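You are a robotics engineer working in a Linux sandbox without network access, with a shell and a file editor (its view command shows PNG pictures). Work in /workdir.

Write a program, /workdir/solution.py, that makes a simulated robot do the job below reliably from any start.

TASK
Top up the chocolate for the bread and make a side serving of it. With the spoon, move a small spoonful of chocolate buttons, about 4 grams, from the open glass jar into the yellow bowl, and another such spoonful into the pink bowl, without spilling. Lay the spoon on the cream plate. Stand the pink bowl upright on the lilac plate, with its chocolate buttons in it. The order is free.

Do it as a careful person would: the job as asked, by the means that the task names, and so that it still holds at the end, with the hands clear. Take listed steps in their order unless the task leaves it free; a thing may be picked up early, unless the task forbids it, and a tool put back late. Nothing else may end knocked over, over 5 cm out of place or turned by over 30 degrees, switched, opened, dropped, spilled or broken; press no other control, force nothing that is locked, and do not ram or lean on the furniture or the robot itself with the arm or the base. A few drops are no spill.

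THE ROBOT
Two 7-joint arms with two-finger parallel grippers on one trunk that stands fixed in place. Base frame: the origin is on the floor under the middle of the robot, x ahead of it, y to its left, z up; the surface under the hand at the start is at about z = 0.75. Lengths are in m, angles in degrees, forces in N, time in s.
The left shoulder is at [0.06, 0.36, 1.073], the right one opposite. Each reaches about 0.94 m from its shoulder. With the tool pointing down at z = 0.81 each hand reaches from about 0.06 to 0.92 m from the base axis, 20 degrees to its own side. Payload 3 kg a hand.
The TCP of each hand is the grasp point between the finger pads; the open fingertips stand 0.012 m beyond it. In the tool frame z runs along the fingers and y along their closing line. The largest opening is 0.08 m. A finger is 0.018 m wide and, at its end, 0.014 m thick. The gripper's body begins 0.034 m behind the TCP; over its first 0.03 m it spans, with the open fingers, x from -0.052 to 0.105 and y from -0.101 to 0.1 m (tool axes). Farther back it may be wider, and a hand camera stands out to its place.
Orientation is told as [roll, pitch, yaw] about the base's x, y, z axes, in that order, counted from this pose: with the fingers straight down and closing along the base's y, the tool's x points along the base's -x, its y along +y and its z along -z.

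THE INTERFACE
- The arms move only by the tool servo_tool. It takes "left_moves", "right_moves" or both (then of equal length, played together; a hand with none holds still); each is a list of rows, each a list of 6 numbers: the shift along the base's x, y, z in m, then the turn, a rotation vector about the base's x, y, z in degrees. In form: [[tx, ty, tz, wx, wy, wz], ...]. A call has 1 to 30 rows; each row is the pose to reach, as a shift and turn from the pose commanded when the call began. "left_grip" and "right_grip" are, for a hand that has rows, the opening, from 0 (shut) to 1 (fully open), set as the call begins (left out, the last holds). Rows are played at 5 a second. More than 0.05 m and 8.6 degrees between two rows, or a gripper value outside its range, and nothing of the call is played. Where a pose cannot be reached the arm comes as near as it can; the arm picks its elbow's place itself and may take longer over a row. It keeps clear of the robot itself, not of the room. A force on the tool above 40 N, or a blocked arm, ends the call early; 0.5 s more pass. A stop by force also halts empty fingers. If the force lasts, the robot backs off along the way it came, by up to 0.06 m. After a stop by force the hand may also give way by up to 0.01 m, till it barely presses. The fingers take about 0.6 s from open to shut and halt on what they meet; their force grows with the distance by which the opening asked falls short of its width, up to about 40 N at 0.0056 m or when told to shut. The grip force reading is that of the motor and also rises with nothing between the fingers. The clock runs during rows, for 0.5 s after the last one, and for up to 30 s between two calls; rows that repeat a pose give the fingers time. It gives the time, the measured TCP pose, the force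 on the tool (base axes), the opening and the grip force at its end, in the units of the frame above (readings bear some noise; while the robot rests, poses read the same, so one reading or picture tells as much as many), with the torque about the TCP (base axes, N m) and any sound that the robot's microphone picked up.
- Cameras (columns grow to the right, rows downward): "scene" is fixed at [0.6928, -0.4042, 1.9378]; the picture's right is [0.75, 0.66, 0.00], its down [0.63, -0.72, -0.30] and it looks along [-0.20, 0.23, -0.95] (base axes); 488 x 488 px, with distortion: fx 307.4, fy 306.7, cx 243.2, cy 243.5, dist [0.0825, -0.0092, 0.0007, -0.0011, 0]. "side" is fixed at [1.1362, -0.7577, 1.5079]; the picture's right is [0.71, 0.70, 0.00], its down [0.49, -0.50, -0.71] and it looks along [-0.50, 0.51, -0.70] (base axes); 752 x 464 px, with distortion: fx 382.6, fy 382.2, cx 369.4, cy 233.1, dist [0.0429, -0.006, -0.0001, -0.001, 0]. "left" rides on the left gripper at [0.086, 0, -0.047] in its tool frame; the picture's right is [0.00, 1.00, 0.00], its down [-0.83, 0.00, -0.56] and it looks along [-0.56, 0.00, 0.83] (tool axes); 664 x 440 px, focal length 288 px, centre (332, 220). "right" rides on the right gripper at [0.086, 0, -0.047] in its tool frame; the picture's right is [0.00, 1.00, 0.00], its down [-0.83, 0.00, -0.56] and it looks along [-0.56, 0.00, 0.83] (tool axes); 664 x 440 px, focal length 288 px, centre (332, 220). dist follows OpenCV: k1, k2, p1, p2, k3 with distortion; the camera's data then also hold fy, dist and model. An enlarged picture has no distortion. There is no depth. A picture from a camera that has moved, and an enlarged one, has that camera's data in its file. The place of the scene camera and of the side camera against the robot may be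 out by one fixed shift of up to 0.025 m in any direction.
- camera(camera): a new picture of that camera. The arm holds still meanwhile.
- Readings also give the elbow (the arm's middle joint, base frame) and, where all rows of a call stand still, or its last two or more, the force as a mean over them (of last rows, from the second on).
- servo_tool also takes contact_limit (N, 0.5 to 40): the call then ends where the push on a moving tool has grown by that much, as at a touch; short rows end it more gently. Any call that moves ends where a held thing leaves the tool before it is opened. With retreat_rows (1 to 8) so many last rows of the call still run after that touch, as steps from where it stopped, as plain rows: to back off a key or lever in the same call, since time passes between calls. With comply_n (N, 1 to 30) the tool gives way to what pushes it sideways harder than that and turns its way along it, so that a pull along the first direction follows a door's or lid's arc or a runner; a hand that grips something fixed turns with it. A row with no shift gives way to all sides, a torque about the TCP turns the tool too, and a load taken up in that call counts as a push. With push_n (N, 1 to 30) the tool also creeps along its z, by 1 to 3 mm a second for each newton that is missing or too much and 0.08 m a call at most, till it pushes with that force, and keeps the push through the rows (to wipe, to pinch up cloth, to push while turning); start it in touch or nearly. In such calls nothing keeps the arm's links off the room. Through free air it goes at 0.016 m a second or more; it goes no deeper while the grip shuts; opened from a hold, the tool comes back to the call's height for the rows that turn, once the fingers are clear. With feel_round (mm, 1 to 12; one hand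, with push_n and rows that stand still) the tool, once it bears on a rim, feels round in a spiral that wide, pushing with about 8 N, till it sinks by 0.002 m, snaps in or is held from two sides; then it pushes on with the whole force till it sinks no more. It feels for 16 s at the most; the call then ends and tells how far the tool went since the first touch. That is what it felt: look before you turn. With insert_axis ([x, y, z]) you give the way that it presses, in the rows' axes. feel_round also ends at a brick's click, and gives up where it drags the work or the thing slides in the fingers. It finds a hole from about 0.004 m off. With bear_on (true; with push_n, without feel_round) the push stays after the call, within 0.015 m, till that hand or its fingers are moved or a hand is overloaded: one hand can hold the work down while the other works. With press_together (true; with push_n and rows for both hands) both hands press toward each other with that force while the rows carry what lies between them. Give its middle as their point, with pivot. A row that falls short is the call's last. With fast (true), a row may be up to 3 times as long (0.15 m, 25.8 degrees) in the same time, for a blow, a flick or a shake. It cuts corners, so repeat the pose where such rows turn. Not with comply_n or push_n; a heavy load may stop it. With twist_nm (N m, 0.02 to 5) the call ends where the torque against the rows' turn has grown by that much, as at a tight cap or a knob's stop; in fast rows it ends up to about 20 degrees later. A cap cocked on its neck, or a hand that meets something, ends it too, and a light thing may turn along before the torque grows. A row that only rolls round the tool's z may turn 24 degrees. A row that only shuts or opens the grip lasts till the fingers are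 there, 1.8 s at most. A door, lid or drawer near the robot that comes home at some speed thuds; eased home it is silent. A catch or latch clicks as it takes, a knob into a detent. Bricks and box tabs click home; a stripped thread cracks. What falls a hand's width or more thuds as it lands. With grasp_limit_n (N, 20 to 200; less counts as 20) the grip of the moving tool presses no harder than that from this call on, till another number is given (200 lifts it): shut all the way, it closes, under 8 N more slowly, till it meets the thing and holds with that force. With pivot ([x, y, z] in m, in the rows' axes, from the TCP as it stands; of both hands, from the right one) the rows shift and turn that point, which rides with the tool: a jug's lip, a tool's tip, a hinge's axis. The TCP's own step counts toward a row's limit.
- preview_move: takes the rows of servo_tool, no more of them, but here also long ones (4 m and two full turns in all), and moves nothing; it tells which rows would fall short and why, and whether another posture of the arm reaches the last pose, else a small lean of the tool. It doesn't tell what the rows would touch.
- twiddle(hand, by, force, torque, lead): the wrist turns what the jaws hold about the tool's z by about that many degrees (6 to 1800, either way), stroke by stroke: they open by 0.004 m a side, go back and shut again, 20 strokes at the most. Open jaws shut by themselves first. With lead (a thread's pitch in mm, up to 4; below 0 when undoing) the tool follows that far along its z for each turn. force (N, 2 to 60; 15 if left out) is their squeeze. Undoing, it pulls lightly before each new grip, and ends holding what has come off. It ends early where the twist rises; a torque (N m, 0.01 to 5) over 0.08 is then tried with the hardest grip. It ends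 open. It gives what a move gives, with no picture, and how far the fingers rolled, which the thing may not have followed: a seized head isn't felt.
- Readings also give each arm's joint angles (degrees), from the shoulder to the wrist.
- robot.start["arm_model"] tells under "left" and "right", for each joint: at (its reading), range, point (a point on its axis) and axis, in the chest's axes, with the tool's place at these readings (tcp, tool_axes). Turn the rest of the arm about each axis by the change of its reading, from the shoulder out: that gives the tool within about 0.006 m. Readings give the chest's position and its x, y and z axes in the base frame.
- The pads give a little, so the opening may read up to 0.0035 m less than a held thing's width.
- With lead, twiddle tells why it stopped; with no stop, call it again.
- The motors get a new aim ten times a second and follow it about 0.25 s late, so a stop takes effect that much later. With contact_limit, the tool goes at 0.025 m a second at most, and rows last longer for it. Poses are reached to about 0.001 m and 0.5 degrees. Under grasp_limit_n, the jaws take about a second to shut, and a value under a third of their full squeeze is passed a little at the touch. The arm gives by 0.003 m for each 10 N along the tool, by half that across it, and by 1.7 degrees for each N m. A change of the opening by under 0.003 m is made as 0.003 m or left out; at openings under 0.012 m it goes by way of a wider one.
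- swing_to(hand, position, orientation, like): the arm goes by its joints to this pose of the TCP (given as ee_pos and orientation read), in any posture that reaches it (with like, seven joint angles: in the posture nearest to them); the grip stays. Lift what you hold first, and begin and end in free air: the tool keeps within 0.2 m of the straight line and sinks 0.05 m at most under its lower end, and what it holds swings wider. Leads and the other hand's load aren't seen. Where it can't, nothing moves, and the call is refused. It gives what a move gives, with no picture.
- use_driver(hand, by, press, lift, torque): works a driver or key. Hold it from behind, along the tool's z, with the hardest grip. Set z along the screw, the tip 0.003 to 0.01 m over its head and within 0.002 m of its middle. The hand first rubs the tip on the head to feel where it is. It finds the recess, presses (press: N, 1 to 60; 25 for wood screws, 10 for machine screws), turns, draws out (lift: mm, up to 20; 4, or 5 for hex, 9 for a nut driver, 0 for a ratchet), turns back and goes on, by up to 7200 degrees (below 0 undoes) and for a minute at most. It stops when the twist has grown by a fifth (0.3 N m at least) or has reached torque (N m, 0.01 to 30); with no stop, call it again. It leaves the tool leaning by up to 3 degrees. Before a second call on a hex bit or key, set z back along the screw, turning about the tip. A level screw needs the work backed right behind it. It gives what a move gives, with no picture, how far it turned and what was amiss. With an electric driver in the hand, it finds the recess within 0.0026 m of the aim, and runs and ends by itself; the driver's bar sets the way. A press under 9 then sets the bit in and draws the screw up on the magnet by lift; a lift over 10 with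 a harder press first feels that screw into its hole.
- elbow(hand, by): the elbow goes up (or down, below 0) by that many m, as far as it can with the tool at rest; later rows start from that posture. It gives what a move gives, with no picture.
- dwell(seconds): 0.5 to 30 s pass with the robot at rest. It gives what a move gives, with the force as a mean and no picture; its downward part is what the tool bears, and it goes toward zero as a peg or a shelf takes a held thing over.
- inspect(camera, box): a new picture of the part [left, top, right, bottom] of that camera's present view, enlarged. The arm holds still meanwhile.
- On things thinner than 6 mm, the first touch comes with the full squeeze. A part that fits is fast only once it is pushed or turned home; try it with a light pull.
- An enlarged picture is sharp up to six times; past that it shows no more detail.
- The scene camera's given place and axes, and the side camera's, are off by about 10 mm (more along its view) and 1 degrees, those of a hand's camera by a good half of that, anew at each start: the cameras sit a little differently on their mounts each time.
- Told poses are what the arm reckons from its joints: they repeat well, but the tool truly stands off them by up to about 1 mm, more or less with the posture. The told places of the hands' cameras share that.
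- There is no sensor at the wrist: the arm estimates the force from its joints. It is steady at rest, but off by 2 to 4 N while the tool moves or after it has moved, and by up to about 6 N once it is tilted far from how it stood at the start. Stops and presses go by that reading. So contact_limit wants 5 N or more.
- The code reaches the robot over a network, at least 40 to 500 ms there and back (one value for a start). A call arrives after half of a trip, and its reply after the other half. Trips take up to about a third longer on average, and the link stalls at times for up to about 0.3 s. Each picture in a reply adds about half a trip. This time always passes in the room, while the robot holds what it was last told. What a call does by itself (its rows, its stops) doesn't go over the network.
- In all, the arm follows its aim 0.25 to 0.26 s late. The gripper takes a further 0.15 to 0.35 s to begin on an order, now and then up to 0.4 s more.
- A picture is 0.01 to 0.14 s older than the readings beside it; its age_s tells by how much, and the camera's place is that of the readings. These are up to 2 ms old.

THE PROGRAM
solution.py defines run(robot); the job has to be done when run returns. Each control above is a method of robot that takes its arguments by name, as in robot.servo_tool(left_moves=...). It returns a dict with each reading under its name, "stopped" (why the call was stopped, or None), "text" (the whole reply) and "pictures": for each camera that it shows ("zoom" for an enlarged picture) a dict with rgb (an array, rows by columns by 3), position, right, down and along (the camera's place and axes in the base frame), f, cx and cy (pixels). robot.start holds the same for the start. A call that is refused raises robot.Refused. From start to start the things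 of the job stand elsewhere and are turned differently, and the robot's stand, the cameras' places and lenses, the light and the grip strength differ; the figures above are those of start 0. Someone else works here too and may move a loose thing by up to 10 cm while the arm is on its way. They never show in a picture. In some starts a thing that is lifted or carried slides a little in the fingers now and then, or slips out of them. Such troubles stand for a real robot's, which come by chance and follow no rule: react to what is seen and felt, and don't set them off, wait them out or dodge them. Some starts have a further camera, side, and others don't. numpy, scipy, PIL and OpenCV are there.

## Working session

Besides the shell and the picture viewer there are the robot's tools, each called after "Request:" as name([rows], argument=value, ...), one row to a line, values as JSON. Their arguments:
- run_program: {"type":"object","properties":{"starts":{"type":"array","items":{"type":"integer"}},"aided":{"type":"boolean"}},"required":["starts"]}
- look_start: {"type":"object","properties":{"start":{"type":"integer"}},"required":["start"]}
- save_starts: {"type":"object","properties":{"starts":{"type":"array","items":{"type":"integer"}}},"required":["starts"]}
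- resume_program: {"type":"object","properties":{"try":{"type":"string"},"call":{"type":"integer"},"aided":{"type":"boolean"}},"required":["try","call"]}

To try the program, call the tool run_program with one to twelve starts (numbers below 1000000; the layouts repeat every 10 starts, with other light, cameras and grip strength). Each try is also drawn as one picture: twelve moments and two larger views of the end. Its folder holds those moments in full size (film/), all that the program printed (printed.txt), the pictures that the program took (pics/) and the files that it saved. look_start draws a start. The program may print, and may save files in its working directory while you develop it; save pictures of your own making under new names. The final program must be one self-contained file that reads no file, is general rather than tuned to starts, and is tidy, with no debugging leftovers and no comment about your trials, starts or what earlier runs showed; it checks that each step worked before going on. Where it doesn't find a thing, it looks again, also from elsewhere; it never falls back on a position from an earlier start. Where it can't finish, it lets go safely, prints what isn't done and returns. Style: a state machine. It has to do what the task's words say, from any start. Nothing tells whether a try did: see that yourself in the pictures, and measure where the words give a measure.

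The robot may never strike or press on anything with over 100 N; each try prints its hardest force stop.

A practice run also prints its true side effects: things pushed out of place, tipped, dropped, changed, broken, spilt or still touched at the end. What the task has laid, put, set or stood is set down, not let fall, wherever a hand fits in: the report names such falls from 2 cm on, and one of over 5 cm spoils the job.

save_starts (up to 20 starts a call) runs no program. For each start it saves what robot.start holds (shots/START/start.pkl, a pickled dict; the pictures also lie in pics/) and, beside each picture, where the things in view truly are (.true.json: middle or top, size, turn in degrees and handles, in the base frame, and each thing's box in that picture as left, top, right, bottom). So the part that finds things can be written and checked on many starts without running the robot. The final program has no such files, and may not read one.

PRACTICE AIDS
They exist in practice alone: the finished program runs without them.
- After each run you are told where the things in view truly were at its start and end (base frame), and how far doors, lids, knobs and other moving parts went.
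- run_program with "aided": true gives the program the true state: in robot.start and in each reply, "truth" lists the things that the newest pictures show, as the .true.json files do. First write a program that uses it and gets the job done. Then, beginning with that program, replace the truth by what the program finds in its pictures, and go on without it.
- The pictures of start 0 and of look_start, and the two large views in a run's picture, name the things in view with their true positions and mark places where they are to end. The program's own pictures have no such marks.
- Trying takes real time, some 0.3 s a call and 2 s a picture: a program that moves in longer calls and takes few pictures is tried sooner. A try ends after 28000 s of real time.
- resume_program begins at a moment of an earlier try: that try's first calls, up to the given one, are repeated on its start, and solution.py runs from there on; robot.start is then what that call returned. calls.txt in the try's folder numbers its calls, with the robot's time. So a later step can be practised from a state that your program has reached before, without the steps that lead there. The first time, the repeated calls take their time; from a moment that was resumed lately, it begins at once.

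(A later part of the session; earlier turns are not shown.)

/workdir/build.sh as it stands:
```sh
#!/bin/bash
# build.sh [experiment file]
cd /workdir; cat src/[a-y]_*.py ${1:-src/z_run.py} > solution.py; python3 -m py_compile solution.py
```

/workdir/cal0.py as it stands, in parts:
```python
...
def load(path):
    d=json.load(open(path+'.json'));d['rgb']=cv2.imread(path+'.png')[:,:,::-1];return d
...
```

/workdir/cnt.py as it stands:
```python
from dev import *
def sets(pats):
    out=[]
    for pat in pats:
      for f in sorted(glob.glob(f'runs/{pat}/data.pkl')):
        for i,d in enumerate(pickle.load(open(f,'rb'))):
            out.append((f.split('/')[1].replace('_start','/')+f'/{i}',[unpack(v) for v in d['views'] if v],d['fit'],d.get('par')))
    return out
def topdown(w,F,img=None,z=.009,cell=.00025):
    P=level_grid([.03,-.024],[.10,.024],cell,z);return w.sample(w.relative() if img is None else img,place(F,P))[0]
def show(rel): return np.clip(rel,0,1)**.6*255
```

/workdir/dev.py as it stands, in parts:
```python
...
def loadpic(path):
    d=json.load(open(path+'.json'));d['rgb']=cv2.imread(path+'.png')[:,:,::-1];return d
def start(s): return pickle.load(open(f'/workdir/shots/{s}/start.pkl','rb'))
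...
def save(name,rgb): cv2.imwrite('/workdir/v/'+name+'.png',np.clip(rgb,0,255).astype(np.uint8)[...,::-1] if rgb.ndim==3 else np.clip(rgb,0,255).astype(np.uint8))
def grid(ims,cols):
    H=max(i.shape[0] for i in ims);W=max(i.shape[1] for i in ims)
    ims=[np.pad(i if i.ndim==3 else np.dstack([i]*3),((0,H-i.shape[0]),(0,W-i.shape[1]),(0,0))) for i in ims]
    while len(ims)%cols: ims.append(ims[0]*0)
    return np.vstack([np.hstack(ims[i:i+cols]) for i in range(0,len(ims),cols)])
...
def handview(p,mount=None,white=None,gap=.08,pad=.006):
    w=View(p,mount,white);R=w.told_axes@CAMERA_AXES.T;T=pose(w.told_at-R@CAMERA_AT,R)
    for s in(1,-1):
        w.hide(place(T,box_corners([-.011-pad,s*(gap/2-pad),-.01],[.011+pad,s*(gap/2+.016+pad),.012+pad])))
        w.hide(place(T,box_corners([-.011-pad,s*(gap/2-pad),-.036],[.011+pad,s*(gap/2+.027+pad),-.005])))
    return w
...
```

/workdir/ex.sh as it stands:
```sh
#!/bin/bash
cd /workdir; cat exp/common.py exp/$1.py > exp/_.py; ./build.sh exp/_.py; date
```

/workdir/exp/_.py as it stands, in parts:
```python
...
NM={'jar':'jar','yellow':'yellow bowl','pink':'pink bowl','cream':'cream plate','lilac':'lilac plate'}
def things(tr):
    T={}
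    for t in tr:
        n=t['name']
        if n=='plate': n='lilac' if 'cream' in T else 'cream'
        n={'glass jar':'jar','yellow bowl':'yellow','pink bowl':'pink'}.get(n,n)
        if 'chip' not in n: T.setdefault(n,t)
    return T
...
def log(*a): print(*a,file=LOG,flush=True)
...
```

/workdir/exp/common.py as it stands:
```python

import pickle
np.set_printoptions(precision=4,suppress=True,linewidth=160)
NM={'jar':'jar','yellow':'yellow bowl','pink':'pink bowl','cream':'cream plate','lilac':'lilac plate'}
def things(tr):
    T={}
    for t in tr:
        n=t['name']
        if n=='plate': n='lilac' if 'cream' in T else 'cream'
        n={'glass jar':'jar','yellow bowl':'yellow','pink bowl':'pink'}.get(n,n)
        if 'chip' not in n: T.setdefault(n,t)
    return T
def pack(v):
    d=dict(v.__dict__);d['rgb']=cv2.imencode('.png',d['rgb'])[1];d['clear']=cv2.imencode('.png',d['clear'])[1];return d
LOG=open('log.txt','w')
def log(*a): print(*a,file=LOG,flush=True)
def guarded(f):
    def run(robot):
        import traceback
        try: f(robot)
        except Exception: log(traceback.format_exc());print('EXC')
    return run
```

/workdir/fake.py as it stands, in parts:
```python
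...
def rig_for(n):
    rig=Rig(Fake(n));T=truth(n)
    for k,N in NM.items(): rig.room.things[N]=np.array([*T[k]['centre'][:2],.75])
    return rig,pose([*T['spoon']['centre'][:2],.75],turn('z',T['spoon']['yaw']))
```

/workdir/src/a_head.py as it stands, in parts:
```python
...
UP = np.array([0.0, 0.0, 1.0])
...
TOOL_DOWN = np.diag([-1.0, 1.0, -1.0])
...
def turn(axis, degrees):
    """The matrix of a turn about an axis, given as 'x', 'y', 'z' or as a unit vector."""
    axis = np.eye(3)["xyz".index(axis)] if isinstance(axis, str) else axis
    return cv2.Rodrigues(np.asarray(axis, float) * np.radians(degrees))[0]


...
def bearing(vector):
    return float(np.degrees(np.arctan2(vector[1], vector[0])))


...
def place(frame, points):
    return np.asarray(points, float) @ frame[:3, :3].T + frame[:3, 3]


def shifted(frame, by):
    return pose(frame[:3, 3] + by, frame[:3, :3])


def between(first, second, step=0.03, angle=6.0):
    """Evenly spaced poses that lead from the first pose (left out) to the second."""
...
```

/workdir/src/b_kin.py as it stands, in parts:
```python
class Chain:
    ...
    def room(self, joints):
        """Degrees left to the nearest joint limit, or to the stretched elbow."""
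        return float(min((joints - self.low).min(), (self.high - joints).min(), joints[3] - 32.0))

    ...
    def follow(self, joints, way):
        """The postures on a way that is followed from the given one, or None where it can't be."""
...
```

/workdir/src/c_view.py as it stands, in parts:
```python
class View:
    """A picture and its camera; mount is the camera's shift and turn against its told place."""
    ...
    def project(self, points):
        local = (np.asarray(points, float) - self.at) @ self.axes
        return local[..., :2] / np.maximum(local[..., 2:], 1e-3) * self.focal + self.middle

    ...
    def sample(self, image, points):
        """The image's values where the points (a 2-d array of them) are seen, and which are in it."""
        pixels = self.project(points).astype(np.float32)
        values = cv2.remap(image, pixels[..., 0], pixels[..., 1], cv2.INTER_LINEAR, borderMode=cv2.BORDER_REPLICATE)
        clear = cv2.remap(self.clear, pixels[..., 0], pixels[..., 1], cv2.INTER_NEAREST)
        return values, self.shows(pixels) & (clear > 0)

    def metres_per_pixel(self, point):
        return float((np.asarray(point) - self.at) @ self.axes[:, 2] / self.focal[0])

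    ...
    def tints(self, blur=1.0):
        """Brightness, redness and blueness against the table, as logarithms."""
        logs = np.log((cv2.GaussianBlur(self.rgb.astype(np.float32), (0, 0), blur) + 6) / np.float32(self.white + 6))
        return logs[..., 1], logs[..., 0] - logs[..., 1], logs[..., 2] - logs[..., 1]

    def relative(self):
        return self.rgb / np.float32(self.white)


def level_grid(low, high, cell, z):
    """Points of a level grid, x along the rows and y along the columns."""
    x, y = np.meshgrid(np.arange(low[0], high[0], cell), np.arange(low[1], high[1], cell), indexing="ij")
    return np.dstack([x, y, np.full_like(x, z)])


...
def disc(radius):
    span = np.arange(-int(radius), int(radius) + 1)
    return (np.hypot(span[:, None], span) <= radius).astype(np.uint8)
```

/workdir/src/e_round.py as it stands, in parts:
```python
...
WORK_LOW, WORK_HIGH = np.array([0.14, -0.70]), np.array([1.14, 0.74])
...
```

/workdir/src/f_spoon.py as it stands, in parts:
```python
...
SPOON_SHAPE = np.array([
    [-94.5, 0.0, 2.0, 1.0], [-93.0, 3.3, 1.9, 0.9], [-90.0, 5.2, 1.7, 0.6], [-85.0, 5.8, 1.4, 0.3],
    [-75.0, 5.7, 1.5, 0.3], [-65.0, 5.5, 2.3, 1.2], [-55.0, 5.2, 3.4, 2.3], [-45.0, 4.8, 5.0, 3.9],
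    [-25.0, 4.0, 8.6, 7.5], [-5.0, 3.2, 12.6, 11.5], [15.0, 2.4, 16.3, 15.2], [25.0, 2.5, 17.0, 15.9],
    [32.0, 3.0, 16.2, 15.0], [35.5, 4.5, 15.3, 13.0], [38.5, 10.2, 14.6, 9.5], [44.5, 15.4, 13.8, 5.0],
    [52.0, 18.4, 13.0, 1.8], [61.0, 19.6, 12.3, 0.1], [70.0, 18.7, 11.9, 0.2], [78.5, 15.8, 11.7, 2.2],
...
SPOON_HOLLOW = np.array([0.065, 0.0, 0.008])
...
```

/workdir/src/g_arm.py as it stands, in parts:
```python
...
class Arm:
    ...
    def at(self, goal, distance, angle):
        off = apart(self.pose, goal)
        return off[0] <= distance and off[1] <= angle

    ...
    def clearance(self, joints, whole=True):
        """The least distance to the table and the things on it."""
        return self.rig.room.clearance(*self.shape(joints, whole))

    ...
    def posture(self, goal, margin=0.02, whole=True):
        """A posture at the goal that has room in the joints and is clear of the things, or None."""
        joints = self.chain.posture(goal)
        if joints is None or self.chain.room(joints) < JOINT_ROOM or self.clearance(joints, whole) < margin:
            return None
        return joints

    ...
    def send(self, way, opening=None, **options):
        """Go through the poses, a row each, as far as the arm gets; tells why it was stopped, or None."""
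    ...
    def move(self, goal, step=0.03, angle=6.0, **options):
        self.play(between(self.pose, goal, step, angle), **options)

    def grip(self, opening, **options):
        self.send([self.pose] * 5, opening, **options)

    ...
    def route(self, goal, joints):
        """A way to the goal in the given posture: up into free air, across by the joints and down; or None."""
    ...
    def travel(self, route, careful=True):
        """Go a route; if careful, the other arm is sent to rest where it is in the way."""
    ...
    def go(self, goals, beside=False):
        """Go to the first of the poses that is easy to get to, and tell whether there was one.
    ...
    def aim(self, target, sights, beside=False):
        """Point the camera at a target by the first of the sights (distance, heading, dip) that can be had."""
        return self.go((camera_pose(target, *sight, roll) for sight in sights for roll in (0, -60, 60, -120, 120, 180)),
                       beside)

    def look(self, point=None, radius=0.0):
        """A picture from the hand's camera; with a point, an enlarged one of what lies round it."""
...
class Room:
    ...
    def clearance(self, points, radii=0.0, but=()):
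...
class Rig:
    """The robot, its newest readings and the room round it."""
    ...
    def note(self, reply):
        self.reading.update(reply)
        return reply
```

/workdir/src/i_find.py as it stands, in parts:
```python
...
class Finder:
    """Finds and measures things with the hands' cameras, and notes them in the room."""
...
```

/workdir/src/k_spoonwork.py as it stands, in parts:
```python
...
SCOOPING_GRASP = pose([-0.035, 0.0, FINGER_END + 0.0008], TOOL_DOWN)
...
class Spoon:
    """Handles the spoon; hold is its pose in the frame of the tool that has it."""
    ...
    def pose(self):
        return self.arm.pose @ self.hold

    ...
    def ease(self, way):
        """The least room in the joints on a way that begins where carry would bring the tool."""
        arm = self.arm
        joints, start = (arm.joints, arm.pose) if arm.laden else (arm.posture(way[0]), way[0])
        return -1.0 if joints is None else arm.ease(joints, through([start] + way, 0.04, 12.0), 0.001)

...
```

View /workdir/v/a.png

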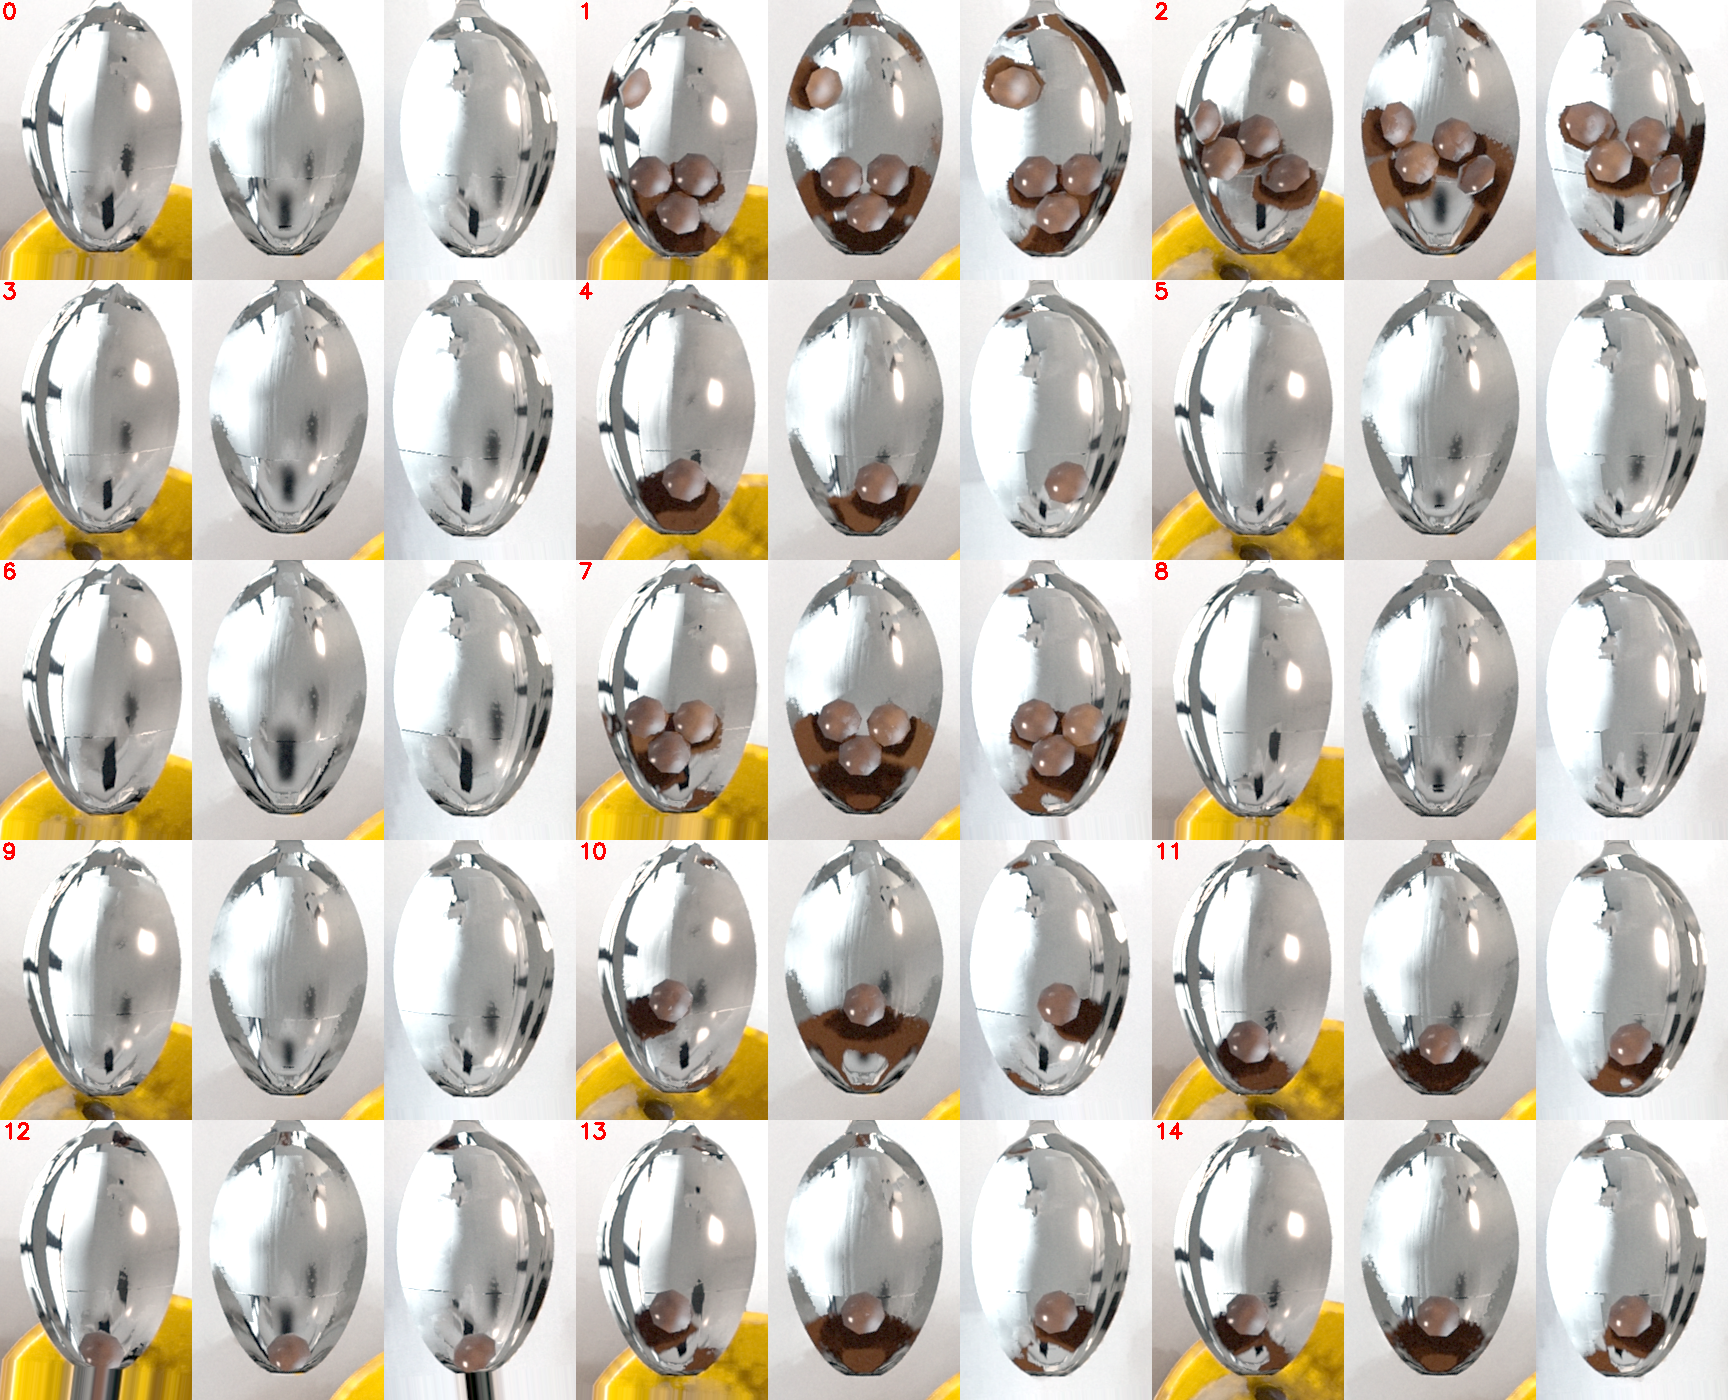

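View /workdir/v/b.png

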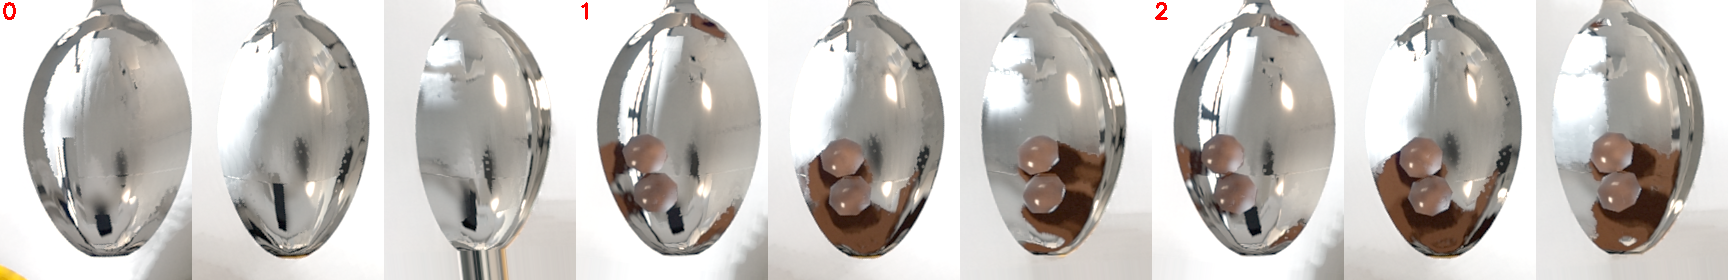

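```bash
cd /workdir && python3 - <<'E'
import json
for t in json.load(open('shots/0/pics/000_scene.true.json'))['things']: print(t)
E
cat > src/h_count.py <<'E'


BUTTON_RADIUS = 0.005


def chocolate(view):
    """How much each pixel looks like a button itself; its mirror images in steel are darker and richer."""
    red, green, blue = np.moveaxis(np.log(cv2.GaussianBlur(view.relative(), (0, 0), 1.0) + 0.02), -1, 0)
    warmth = red - blue
    brown = np.clip((warmth - 0.15) / 0.1, 0, 1) * np.clip((red - green - 0.1) / 0.08, 0, 1)
    return (brown * np.clip((1.08 - warmth) / 0.15, 0, 1) * (red > -2.0) * (green < -0.45)).astype(np.float32)


def button_places():
    """Where the middle of a button on the spoon may be, and how unlikely each place is."""
    x, y, over = np.meshgrid(np.arange(0.038, 0.098, 0.001), np.arange(-0.02, 0.0201, 0.001), np.arange(0.002, 0.016, 0.001))
    width, edge, under = (np.interp(x, SPOON_SHAPE[:, 0], SPOON_SHAPE[:, k]) for k in (1, 2, 3))
    inside = np.abs(y) < width + 0.002
    z = under + (edge - under) * np.minimum((y / (width + 1e-4)) ** 2, 1) + over
    return np.c_[x[inside], y[inside], z[inside]], 0.002 * (1000 * over[inside] - 6) ** 2


def count_buttons(views, spoon):
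    """The middles of the buttons on the spoon: discs are laid out till they explain the chocolate in all views."""
    places, unlikely = button_places()
    cell, shape = 0.0004, disc(0.86 * BUTTON_RADIUS / 0.0004).astype(np.float32)
    layers = []
    for view in views:
        shrink = view.metres_per_pixel(place(spoon, SPOON_HOLLOW)) / cell
        mask = cv2.resize(chocolate(view), None, fx=shrink, fy=shrink, interpolation=cv2.INTER_AREA)
        mask = cv2.morphologyEx(cv2.morphologyEx(mask, cv2.MORPH_OPEN, disc(2.3)), cv2.MORPH_CLOSE, disc(2.3))
        spots = np.clip(np.round((view.project(place(spoon, places)) + 0.5) * shrink - 0.5).astype(int), 0,
                        np.array(mask.shape[::-1]) - 1)
        layers.append((mask, spots))

    def best_beside(others):
        gain = -unlikely
        for mask, spots in layers:
            open_ground = np.ones_like(mask)
            for other in others:
                cv2.circle(open_ground, spots[other].tolist(), round(1.04 * BUTTON_RADIUS / cell), 0.0, -1)
            worth = cv2.filter2D(mask * open_ground - 0.6 * (1 - mask), -1, shape / shape.sum())
            gain = gain + worth[spots[:, 1], spots[:, 0]] / len(layers)
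        if others:
            gain[cdist(places, places[others]).min(axis=1) < 1.3 * BUTTON_RADIUS] = -1.0
        return int(gain.argmax()), float(gain.max())

    found, total, best = [], 0.0, (0.0, [])
    for _ in range(16):
        new, gain = best_beside(found)
        if gain < 0.0:
            break
        found.append(new)
        gains = []
        for k in list(range(len(found))) * 2:
            found[k], gain = best_beside(found[:k] + found[k + 1:])
            gains.append(gain)
        best = best + (np.round(sorted(gains[-len(found):]), 2),) if False else best
        yield places[found], np.round(gains[-len(found):], 2)
E
cat > t5.py <<'E'
from cnt import *
import time
LAB={'010/27':[0,4,5,3,6,5,1],'011/21':[0,4,4,0,1,0,0,3,0,0,1,1,1,1,1],'011/28':[0,2,2]}
S=sets(['010*27','011*21','011*28']);ims=[]
for n,V,F,par in S:
    lab=LAB[n.rsplit('/',1)[0]][int(n.rsplit('/',1)[1])]
    if len(V)==5: V=V[1:4]
    t=time.time();R=list(count_buttons(V,F))
    print(n,lab,[float(g.min()) for p,g in R],round(time.time()-t,1))
    if lab>2: ims+=[topdown(w,F,np.dstack([chocolate(w)]*3)*255,cell=.0004) for w in V]
save('a',grid(ims,12))
E
OMP_NUM_THREADS=1 python3 t5.py
```

```text
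{'name': 'spoon', 'centre': [0.529, 0.21, 0.759], 'size': [0.189, 0.039, 0.018], 'yaw': 92.0, 'tilt': 0, 'foot_top_z': [0.75, 0.768], 'handles': [[0.53, 0.184, 0.758]], 'box': [296, 188, 326, 222]}
{'name': 'glass jar', 'centre': [0.648, 0.356, 0.804], 'size': [0.095, 0.095, 0.109], 'yaw': 43.0, 'tilt': 0, 'foot_top_z': [0.75, 0.859], 'box': [343, 175, 376, 208]}
{'name': 'yellow bowl', 'centre': [0.664, -0.089, 0.775], 'size': [0.121, 0.119, 0.05], 'yaw': 168.0, 'tilt': 0, 'foot_top_z': [0.75, 0.799], 'box': [277, 260, 310, 291]}
{'name': 'pink bowl', 'centre': [0.392, -0.055, 0.775], 'size': [0.121, 0.119, 0.05], 'yaw': 50.0, 'tilt': 0, 'foot_top_z': [0.75, 0.799], 'box': [230, 211, 260, 240]}
{'name': 'plate', 'centre': [0.453, -0.373, 0.759], 'size': [0.15, 0.15, 0.019], 'yaw': 118.0, 'tilt': 0, 'foot_top_z': [0.75, 0.769], 'box': [181, 279, 221, 317]}
{'name': 'plate', 'centre': [0.891, -0.424, 0.759], 'size': [0.15, 0.15, 0.019], 'yaw': -126.0, 'tilt': 0, 'foot_top_z': [0.75, 0.769], 'box': [261, 369, 306, 421]}
{'name': 'chocolate chip', 'centre': [0.661, -0.107, 0.759], 'size': [0.012, 0.012, 0.008], 'yaw': 109.0, 'tilt': 0, 'foot_top_z': [0.755, 0.763]}
{'name': 'chocolate chip', 'centre': [0.79, 0.073, 0.777], 'size': [0.012, 0.012, 0.007], 'yaw': -166.0, 'tilt': 0, 'foot_top_z': [0.773, 0.78]}
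{'name': 'chocolate chip', 'centre': [0.657, -0.094, 0.759], 'size': [0.012, 0.012, 0.007], 'yaw': 165.0, 'tilt': 0, 'foot_top_z': [0.755, 0.763]}
{'name': 'chocolate chip', 'centre': [0.644, -0.075, 0.762], 'size': [0.012, 0.012, 0.008], 'yaw': 54.0, 'tilt': 57, 'foot_top_z': [0.753, 0.771]}
{'name': 'chocolate chip', 'centre': [0.801, 0.071, 0.779], 'size': [0.012, 0.011, 0.008], 'yaw': -147.0, 'tilt': 72, 'foot_top_z': [0.771, 0.787]}
{'name': 'chocolate chip', 'centre': [0.775, 0.058, 0.766], 'size': [0.012, 0.011, 0.008], 'yaw': 155.0, 'tilt': 14, 'foot_top_z': [0.76, 0.772]}
{'name': 'chocolate chip', 'centre': [0.806, 0.078, 0.777], 'size': [0.012, 0.012, 0.008], 'yaw': 117.0, 'tilt': 122, 'foot_top_z': [0.77, 0.785]}
{'name': 'chocolate chip', 'centre': [0.678, -0.102, 0.759], 'size': [0.012, 0.012, 0.007], 'yaw': 168.0, 'tilt': 0, 'foot_top_z': [0.755, 0.763]}
{'name': 'chocolate chip', 'centre': [0.656, -0.077, 0.759], 'size': [0.012, 0.011, 0.007], 'yaw': -134.0, 'tilt': 123, 'foot_top_z': [0.751, 0.768]}
{'name': 'chocolate chip', 'centre': [0.666, -0.085, 0.759], 'size': [0.012, 0.012, 0.008], 'yaw': 80.0, 'tilt': 0, 'foot_top_z': [0.755, 0.763]}
010/27/0 0 [] 0.1
010/27/1 4 [0.95, 0.9, 0.79, 0.23] 0.5
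010/27/2 5 [0.9, 0.68, 0.66, 0.63, 0.51] 0.7
010/27/3 3 [0.92, 0.85, 0.62] 0.3
010/27/4 6 [0.89, 0.88, 0.88, 0.72, 0.59, 0.24] 1.1
010/27/5 5 [0.94, 0.81, 0.75, 0.07] 0.5
010/27/6 1 [0.91] 0.1
011/21/0 0 [] 0.0
011/21/1 4 [0.95, 0.84, 0.8, 0.61] 0.5
011/21/2 4 [0.91, 0.88, 0.78, 0.41] 0.5
011/21/3 0 [] 0.0
011/21/4 1 [0.89] 0.1
011/21/5 0 [] 0.0
011/21/6 0 [] 0.0
011/21/7 3 [0.9, 0.89, 0.81] 0.4
011/21/8 0 [] 0.0
011/21/9 0 [] 0.0
011/21/10 1 [0.8] 0.1
011/21/11 1 [0.85] 0.1
011/21/12 1 [0.89] 0.1
011/21/13 1 [0.84] 0.1
011/21/14 1 [0.79] 0.1
011/28/0 0 [] 0.0
011/28/1 2 [0.94, 0.91] 0.2
011/28/2 2 [0.93, 0.86] 0.2
```

View /workdir/v/a.png

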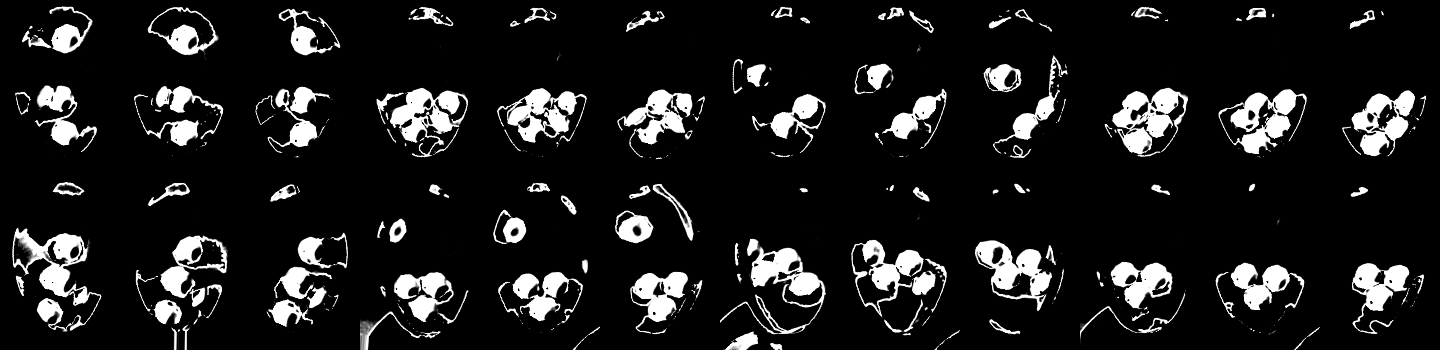

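```bash
cd /workdir && cat > t6.py <<'E'
from fake import *
for n in range(10):
    rig,S=rig_for(n);L=rig.left;sp=Spoon(rig,None)
    g=S@SCOOPING_GRASP;j=L.chain.posture(g)
    if n==0: print(L.chain.low,L.chain.high)
    print(n,S[:2,3],round(bearing(S[:3,0])),None if j is None else (j.round(),round(L.chain.room(j)),round(L.clearance(j,False),3),[round(L.ease(j,between(g,shifted(g,h*UP)),0)) for h in(.04,.07,.1,.17)]),{k[:4]:v[:2].round(2).tolist() for k,v in rig.room.things.items()})
E
OMP_NUM_THREADS=1 python3 t6.py; tail -15 runs/011_start24/log.txt
```

```text
[-164.  -99. -164.    6. -164.  -33. -209.] [164.  99. 164. 174. 164. 179. 119.]
0 [0.529 0.21 ] 92 (array([ 57.,  34., -30., 131.,  43.,  25.,  83.]), 36, 0.047, [32, 28, 24, 13]) {'jar': [0.65, 0.36], 'yell': [0.66, -0.09], 'pink': [0.39, -0.06], 'crea': [0.45, -0.37], 'lila': [0.89, -0.42]}
1 [0.406 0.185] -21 (array([ 33.,  17.,  -2., 161.,  16.,   2.,  -6.]), 13, 0.025, [11, 10, 9, 9]) {'jar': [0.64, 0.45], 'yell': [0.61, 0.04], 'pink': [0.35, 0.0], 'crea': [0.44, -0.34], 'lila': [0.85, -0.23]}
2 [0.381 0.19 ] -61 (array([ 24.,  16.,   0., 164.,  -1.,  -0., -36.]), 10, 0.025, [7, 6, 6, 6]) {'jar': [0.54, 0.21], 'yell': [0.56, -0.06], 'pink': [0.4, -0.05], 'crea': [0.45, -0.44], 'lila': [0.75, -0.36]}
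3 [0.465 0.255] -113 (array([ -2.,  22.,   8., 148., -19.,  10., -89.]), 26, 0.002, [24, 23, 22, 22]) {'jar': [0.59, 0.33], 'yell': [0.47, 0.05], 'pink': [0.34, -0.22], 'crea': [0.56, -0.17], 'lila': [0.74, -0.45]}
4 [0.422 0.238] 89 (array([ 58.,  23., -24., 151.,  50.,  12.,  76.]), 23, 0.047, [20, 18, 4, -1]) {'jar': [0.67, 0.27], 'yell': [0.64, -0.08], 'pink': [0.38, -0.03], 'crea': [0.5, -0.3], 'lila': [0.78, -0.36]}
5 [0.342 0.181] -79 (array([ 27.,  15.,  -1., 168.,  -6.,  -3., -47.]), 6, 0.047, [3, 2, 2, 2]) {'jar': [0.7, 0.31], 'yell': [0.61, 0.01], 'pink': [0.39, -0.09], 'crea': [0.46, -0.31], 'lila': [0.77, -0.45]}
6 [0.433 0.225] -28 (array([ 23.,  18.,  -2., 160.,  10.,   3., -17.]), 14, 0.047, [12, 11, 11, 11]) {'jar': [0.56, 0.45], 'yell': [0.62, 0.02], 'pink': [0.44, 0.03], 'crea': [0.47, -0.26], 'lila': [0.75, -0.3]}
7 [0.416 0.23 ] 18 (array([ 36.,  18.,  -5., 160.,  31.,   3.,  18.]), 14, 0.047, [11, 9, 9, 9]) {'jar': [0.68, 0.24], 'yell': [0.63, -0.02], 'pink': [0.39, -0.09], 'crea': [0.45, -0.32], 'lila': [0.94, -0.29]}
8 [0.373 0.258] 49 (array([ 41.,  17.,  -4., 163.,  54.,   1.,  32.]), 11, 0.047, [5, 4, 4, 4]) {'jar': [0.58, 0.3], 'yell': [0.56, -0.01], 'pink': [0.29, -0.05], 'crea': [0.4, -0.37], 'lila': [0.81, -0.36]}
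9 [0.317 0.321] 104 (array([ 34.,  16.,  -0., 164.,  83.,   0.,  55.]), 10, 0.007, [-1, -1, -1, -1]) {'jar': [0.59, 0.41], 'yell': [0.45, -0.02], 'pink': [0.41, 0.13], 'crea': [0.34, -0.28], 'lila': [0.63, -0.41]}
Traceback (most recent call last):
  File "solution.py", line 1096, in run
    try: f(robot)
         ~^^^^^^^
  File "solution.py", line 1129, in run
    fetch()
    ~~~~~^^
  File "solution.py", line 1126, in fetch
    if sp.pick(L,SCOOPING_GRASP): return inspect(None,[])
       ~~~~~~~^^^^^^^^^^^^^^^^^^
  File "solution.py", line 976, in pick
    arm.travel(arm.route(over, arm.chain.follow(self.grasp_posture(arm, goal), between(goal, over))[-1]))
                               ~~~~~~~~~~~~~~~~~~~~~~~~~~~~~~~~~~~~~~~~~~~~~~~~~~~~~~~~~~~~~~~~~~~~^^^^
TypeError: 'NoneType' object is not subscriptable
```

```bash
cd /workdir && cat > exp/e8.py <<'E'
def rim_grasp(azimuth, flip, lean, depth):
    spin = turn("z", azimuth)
    return pose(spin @ [0.0583 - depth * np.tan(np.radians(22)), 0, 0.05 - depth], spin @ turn("y", lean) @ turn("z", 90 + flip) @ TOOL_DOWN)
@guarded
def run(robot):
    rig=Rig(robot);L,R=rig.left,rig.right;T=things(robot.start['truth']);F=Finder(rig);room=rig.room
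    for k,N in NM.items(): room.things[N]=np.r_[T[k]['centre'][:2],.75]
    def tr(tag):
        t=things(robot.camera(camera='scene')['truth']).get('pink');log(tag,t and (t['centre'],t['tilt'],t['foot_top_z']),R.gap,R.pose[:3,3],np.round(rig.reading['right_ft_force'],1));return t
    c=room.things['cream plate']
    R.go([pose(c+UP*.08,TOOL_DOWN)]);R.grip(0)
    for r in (0,.03,.04,.048,.056,.064):
        R.move(pose(c+[r,0,.04],TOOL_DOWN));s=R.send(between(R.pose,pose(c+[r,0,.008],TOOL_DOWN),.0007),contact_limit=5)
        log('plate',r,R.pose[2,3]-.012-.75,s,np.round(rig.reading['right_ft_force'],1));R.move(shifted(R.pose,UP*.015))
    R.move(pose(c+UP*.15,TOOL_DOWN))
    for lean,depth in((20,.014),(12,.014),(27,.014),(20,.009)):
        b=room.things['pink bowl'];best=None
        for az in range(0,360,15):
            for flip in (0,180):
                g=pose(b)@rim_grasp(az,flip,lean,depth);j=R.posture(g,.005,False)
                if j is not None:
                    sc=min(R.chain.room(j),25)+300*R.clearance(j,False)
                    if best is None or sc>best[0]: best=sc,g,j,az,flip
        _,g,j,az,flip=best;log('grasp',lean,depth,az,flip)
        over=shifted(g,-.07*g[:3,2]);R.travel(R.route(over,R.chain.follow(j,between(g,over))[-1]));R.grip(.03)
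        R.look()
        R.move(g,.005,contact_limit=8);tr('open');R.grip(0);R.grip(0);tr('shut')
        R.move(shifted(g,UP*.035),.005);tr('up');R.look()
        if lean==20 and depth==.014:
            p=b+UP*.06;L.aim(p,[(.3,az+s,d) for d in(15,25,35) for s in(-90,90)],beside=True);L.look(p,.08)
        rig.note(robot.dwell(seconds=15));tr('later')
        s=R.send(between(R.pose,shifted(g,UP*.008),.005),contact_limit=6);s=R.send(between(R.pose,shifted(g,-UP*.008),.0005),contact_limit=6);log(s);tr('down')
        R.grip(.018);tr('released');R.move(over,.008);t=tr('away');room.things['pink bowl']=np.r_[t['centre'][:2],.75]
E
./ex.sh e8
```

```text
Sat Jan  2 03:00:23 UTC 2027
```

Request:
run_program(starts=[7], aided=true)

```text
start 7: the program ran to its end; ended at 263 s after 125 calls; force stops 0; side effects: none; picture: runs/013_start7/film.png
truly, at the start (base frame, m): spoon middle [0.416, 0.23, 0.759], turned 18.0 degrees; glass jar middle [0.678, 0.238, 0.804], turned 34.0 degrees; yellow bowl middle [0.632, -0.018, 0.775], turned -44.0 degrees; pink bowl middle [0.388, -0.086, 0.775], turned 39.0 degrees; plate middle [0.452, -0.317, 0.759], turned 123.0 degrees; plate middle [0.935, -0.288, 0.759], turned -3.0 degrees; chocolate chip middle [0.628, -0.053, 0.773], turned 21.0 degrees; chocolate chip middle [0.614, -0.052, 0.767], turned -81.0 degrees; chocolate chip middle [0.626, -0.043, 0.769], turned 112.0 degrees; chocolate chip middle [0.618, -0.045, 0.764], turned 28.0 degrees; chocolate chip middle [0.636, -0.05, 0.759], turned -123.0 degrees; chocolate chip middle [0.607, 0.001, 0.76], turned 13.0 degrees; chocolate chip middle [0.649, -0.046, 0.76], turned 25.0 degrees; chocolate chip middle [0.629, -0.04, 0.759], turned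 -84.0 degrees; chocolate chip middle [0.612, -0.039, 0.76], turned -139.0 degrees; chocolate chip middle [0.641, -0.041, 0.762], turned -158.0 degrees
truly, at the end (base frame, m): spoon middle [0.416, 0.23, 0.759], turned 18.0 degrees; glass jar middle [0.678, 0.238, 0.804], turned 34.0 degrees; yellow bowl middle [0.632, -0.018, 0.775], turned -44.0 degrees; pink bowl middle [0.39, -0.086, 0.775], turned 40.0 degrees; plate middle [0.456, -0.318, 0.759], turned 123.0 degrees; plate middle [0.935, -0.288, 0.759], turned -3.0 degrees; chocolate chip middle [0.607, 0.001, 0.76], turned 13.0 degrees; chocolate chip middle [0.61, -0.019, 0.76], turned 21.0 degrees; chocolate chip middle [0.627, 0.0, 0.759], turned -44.0 degrees; chocolate chip middle [0.605, -0.03, 0.76], turned -4.0 degrees; chocolate chip middle [0.612, -0.039, 0.76], turned -139.0 degrees; chocolate chip middle [0.628, -0.02, 0.759], turned -132.0 degrees; chocolate chip middle [0.618, -0.045, 0.764], turned 28.0 degrees; chocolate chip middle [0.614, -0.052, 0.767], turned -81.0 degrees; chocolate chip middle [0.626, -0.043, 0.769], turned 112.0 degrees; chocolate chip middle [0.644, -0.005, 0.759], turned -103.0 degrees
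```

```bash
cd /workdir && cat runs/013_start7/log.txt; ls runs/013_start7/pics | grep -v scene | grep png | tr '\n' ' '; python3 - <<'E'
from dev import *
fs=[f for f in sorted(glob.glob('runs/013_start7/pics/*.png')) if 'scene' not in f and '000_' not in f][:4]
save('a',grid([cv2.imread(f)[...,::-1] for f in fs],2))
E
```

```text
plate 0 0.010700000000000043 stopped in row 5 (right hand): the force on the tool changed by as much as was asked; the commanded pose now lies on the row's line, as far along as the tool got [0.8 0.4 0.7]
plate 0.03 0.010800000000000032 stopped in row 6 (right hand): the force on the tool changed by as much as was asked; the commanded pose now lies on the row's line, as far along as the tool got [ 0.3 -1.   0. ]
plate 0.04 0.010800000000000032 stopped in row 4 (right hand): the force on the tool changed by as much as was asked; the commanded pose now lies on the row's line, as far along as the tool got [0.4 0.  0.5]
plate 0.048 0.011499999999999955 stopped in row 6 (right hand): the force on the tool changed by as much as was asked; the commanded pose now lies on the row's line, as far along as the tool got [ 1.1 -0.7  0.9]
plate 0.056 0.010299999999999976 stopped in row 8 (right hand): the force on the tool changed by as much as was asked; the commanded pose now lies on the row's line, as far along as the tool got [-0.5 -0.5  2.4]
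plate 0.064 0.006700000000000039 stopped in row 10 (right hand): the force on the tool changed by as much as was asked; the commanded pose now lies on the row's line, as far along as the tool got [-0.8  0.2  1.5]
grasp 20 0.014 150 180
open ([0.388, -0.086, 0.775], 0, [0.75, 0.799]) 0.03 [ 0.3432 -0.0606  0.7855] [-0.3  0.   0. ]
shut ([0.392, -0.088, 0.779], 5, [0.748, 0.811]) 0.0031 [ 0.3431 -0.0606  0.7854] [ 0.  -0.6  0.1]
up ([0.391, -0.086, 0.815], 5, [0.783, 0.846]) 0.0031 [ 0.3417 -0.0592  0.8208] [ 0.  -0.5 -1.5]
later ([0.391, -0.086, 0.815], 5, [0.784, 0.847]) 0.0031 [ 0.3421 -0.0591  0.8212] [ 1.2  0.2 -0.9]
stopped in row 10 (right hand): the force on the tool changed by as much as was asked; the commanded pose now lies on the row's line, as far along as the tool got
down ([0.391, -0.087, 0.777], 5, [0.746, 0.809]) 0.0027 [ 0.342  -0.0595  0.783 ] [1.  0.1 0.5]
released ([0.391, -0.087, 0.775], 0, [0.75, 0.799]) 0.0179 [ 0.342  -0.0595  0.783 ] [ 1.6  0.4 -0.1]
away ([0.391, -0.087, 0.775], 0, [0.75, 0.799]) 0.0179 [ 0.3218 -0.0477  0.8517] [-0.2  0.5 -1. ]
grasp 12 0.014 135 180
open ([0.391, -0.087, 0.775], 0, [0.75, 0.799]) 0.03 [ 0.3534 -0.0499  0.7858] [-0.1  0.2 -0.7]
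shut ([0.393, -0.089, 0.775], 1, [0.749, 0.802]) 0.0035 [ 0.3541 -0.0502  0.7875] [-0.1 -0.3  2.8]
up ([0.393, -0.087, 0.806], 4, [0.777, 0.836]) 0.0035 [ 0.3536 -0.0494  0.8211] [-0.7  0.5 -2.6]
later ([0.393, -0.087, 0.806], 4, [0.776, 0.836]) 0.0035 [ 0.3535 -0.0494  0.8211] [-1.   0.5 -2.4]
stopped in row 5 (right hand): the force on the tool changed by as much as was asked; the commanded pose now lies on the row's line, as far along as the tool got
down ([0.394, -0.088, 0.775], 1, [0.75, 0.801]) 0.0039 [ 0.354  -0.0498  0.7866] [-0.2  0.3  4.7]
released ([0.39, -0.084, 0.775], 0, [0.75, 0.799]) 0.0175 [ 0.3542 -0.0499  0.7863] [0.5 0.3 0.5]
away ([0.39, -0.084, 0.775], 0, [0.75, 0.799]) 0.0175 [ 0.3432 -0.0391  0.8548] [ 0.6 -1.1 -1. ]
grasp 27 0.014 150 180
open ([0.39, -0.084, 0.775], 0, [0.75, 0.799]) 0.0296 [ 0.3455 -0.0576  0.7863] [-1.1 -0.2 -0.2]
shut ([0.394, -0.087, 0.786], 12, [0.747, 0.825]) 0.0035 [ 0.3455 -0.0578  0.7862] [-0.8 -0.4 -0.3]
up ([0.393, -0.087, 0.821], 12, [0.782, 0.86]) 0.0035 [ 0.3439 -0.0579  0.8212] [ 0.4  1.1 -0.8]
later ([0.393, -0.087, 0.821], 12, [0.782, 0.86]) 0.0035 [ 0.344  -0.0577  0.8212] [ 0.1  1.1 -0.5]
stopped in row 13 (right hand): the force on the tool changed by as much as was asked; the commanded pose now lies on the row's line, as far along as the tool got
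down ([0.393, -0.087, 0.78], 12, [0.741, 0.82]) 0.0035 [ 0.3443 -0.0574  0.7803] [1.2 1.1 1.2]
released ([0.396, -0.088, 0.775], 0, [0.75, 0.8]) 0.0175 [ 0.3443 -0.0574  0.7803] [1.2 0.8 0.7]
away ([0.393, -0.086, 0.775], 0, [0.75, 0.799]) 0.0175 [ 0.3167 -0.0419  0.8484] [0.4 0.8 0.1]
grasp 20 0.009 150 180
open ([0.393, -0.086, 0.775], 0, [0.75, 0.799]) 0.0296 [ 0.3454 -0.0593  0.7915] [-0.1 -1.1 -0.2]
shut ([0.396, -0.089, 0.783], 8, [0.748, 0.819]) 0.0027 [ 0.3454 -0.0594  0.7914] [-0.1 -0.8 -0.3]
up ([0.396, -0.089, 0.818], 8, [0.782, 0.853]) 0.0027 [ 0.3462 -0.0588  0.826 ] [-0.2  1.3 -2.3]
later ([0.396, -0.089, 0.818], 8, [0.782, 0.853]) 0.0027 [ 0.3462 -0.0587  0.8259] [-0.1  1.  -2.3]
stopped in row 14 (right hand): the force on the tool changed by as much as was asked; the commanded pose now lies on the row's line, as far along as the tool got
down ([0.396, -0.088, 0.779], 8, [0.743, 0.815]) 0.0027 [ 0.3454 -0.0583  0.787 ] [-0.2  1.2  0.4]
released ([0.39, -0.086, 0.775], 0, [0.75, 0.799]) 0.0179 [ 0.3454 -0.0583  0.787 ] [ 0.4  1.3 -0.5]
away ([0.39, -0.086, 0.775], 0, [0.75, 0.799]) 0.0179 [ 0.3255 -0.0471  0.8563] [ 1.2 -0.3 -2.5]
000_left.png 000_right.png 000_side.png 042_right.png 050_right.png 054_zoom.png 072_right.png 081_right.png 098_right.png 107_right.png 123_right.png 131_right.png 
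```

View /workdir/v/a.png

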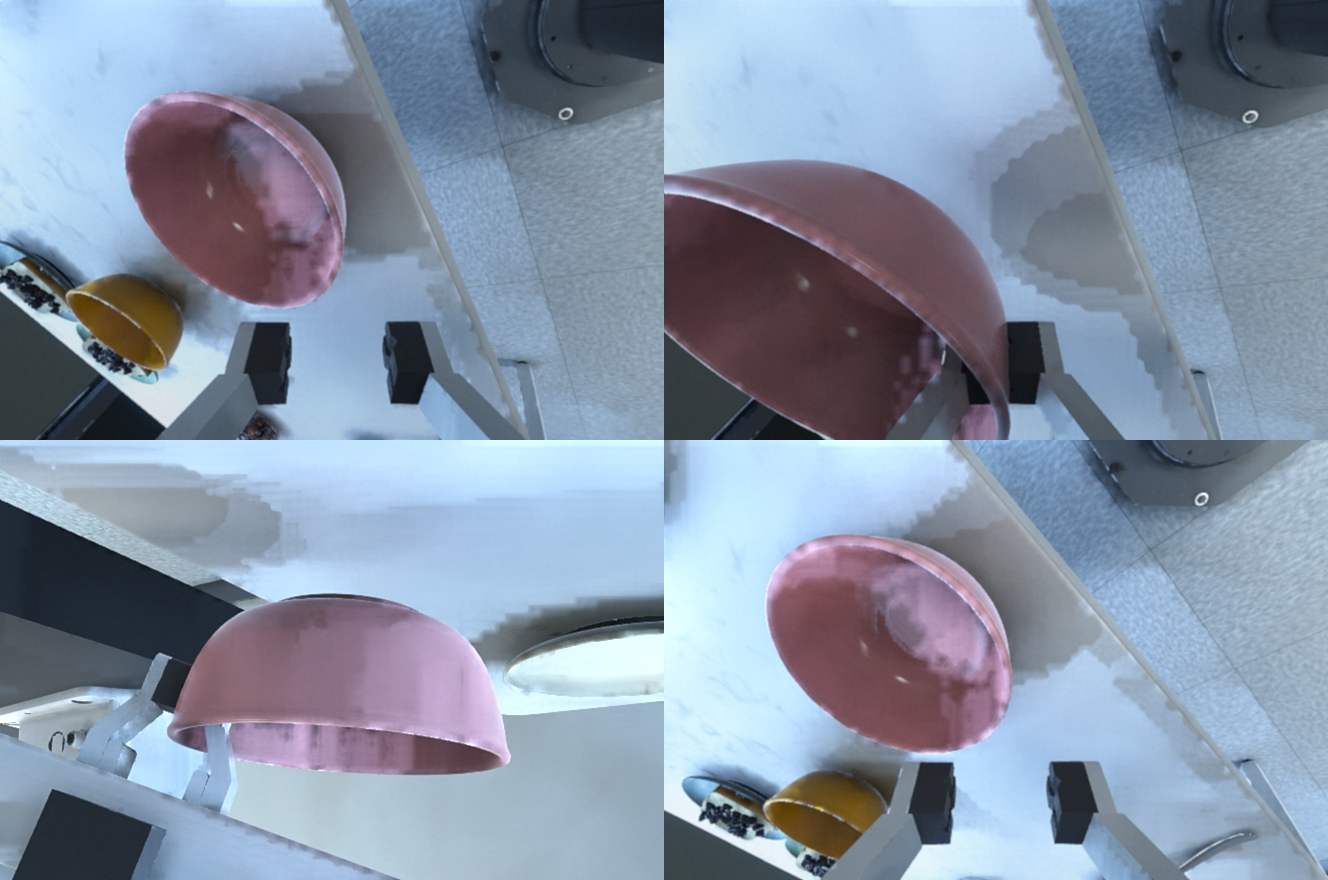

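```bash
cd /workdir && ls runs/007_start12/pics | head -20 | tr '\n' ' '; cat > t7.py <<'E'
from dev import *
G=level_grid(WORK_LOW,WORK_HIGH,.005,.75);ims=[]
for s in range(10,20):
    fs=[f[:-4] for f in sorted(glob.glob(f'runs/007_start{s}/pics/*.png'))]
    wh={k:View(loadpic(f'runs/007_start{s}/pics/000_{k}')).white for k in('left','right')}
    bare=np.zeros(G.shape[:2],bool);col=np.zeros(G.shape);n=0
    for f in fs:
        k=f.split('_')[-1]
        if k not in wh or '/000_' in f: continue
        w=handview(loadpic(f),None,wh[k])
        if w.at[2]<1.15: continue
        n+=1
        bright,red,blue=w.tints(1.0)
        plain=(np.abs(red-.03)<.12)&(np.abs(blue+.05)<.14)&(bright>-.75)
        sh,seen=w.sample(plain.astype(np.float32),G);bare|=seen&(sh>.9)
        c,_=w.sample(w.rgb,G);col[seen&(col.sum(2)==0)]=c[seen&(col.sum(2)==0)]
    b2=cv2.morphologyEx(bare.astype(np.uint8),cv2.MORPH_OPEN,disc(5))
    ims+=[col,np.dstack([bare*255,b2*255,b2*255])];print(s,n,end=';')
save('a',grid(ims,6))
E
python3 t7.py
```

```text
000_left.json 000_left.png 000_right.json 000_right.png 000_scene.json 000_scene.png 000_side.json 000_side.png 002_right.json 002_right.png 005_left.json 005_left.png 007_left.json 007_left.png 009_left.json 009_left.png 012_left.json 012_left.png 015_left.json 015_left.png 10 2;11 2;12 3;13 2;14 2;15 2;16 2;17 2;18 2;19 2;
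```

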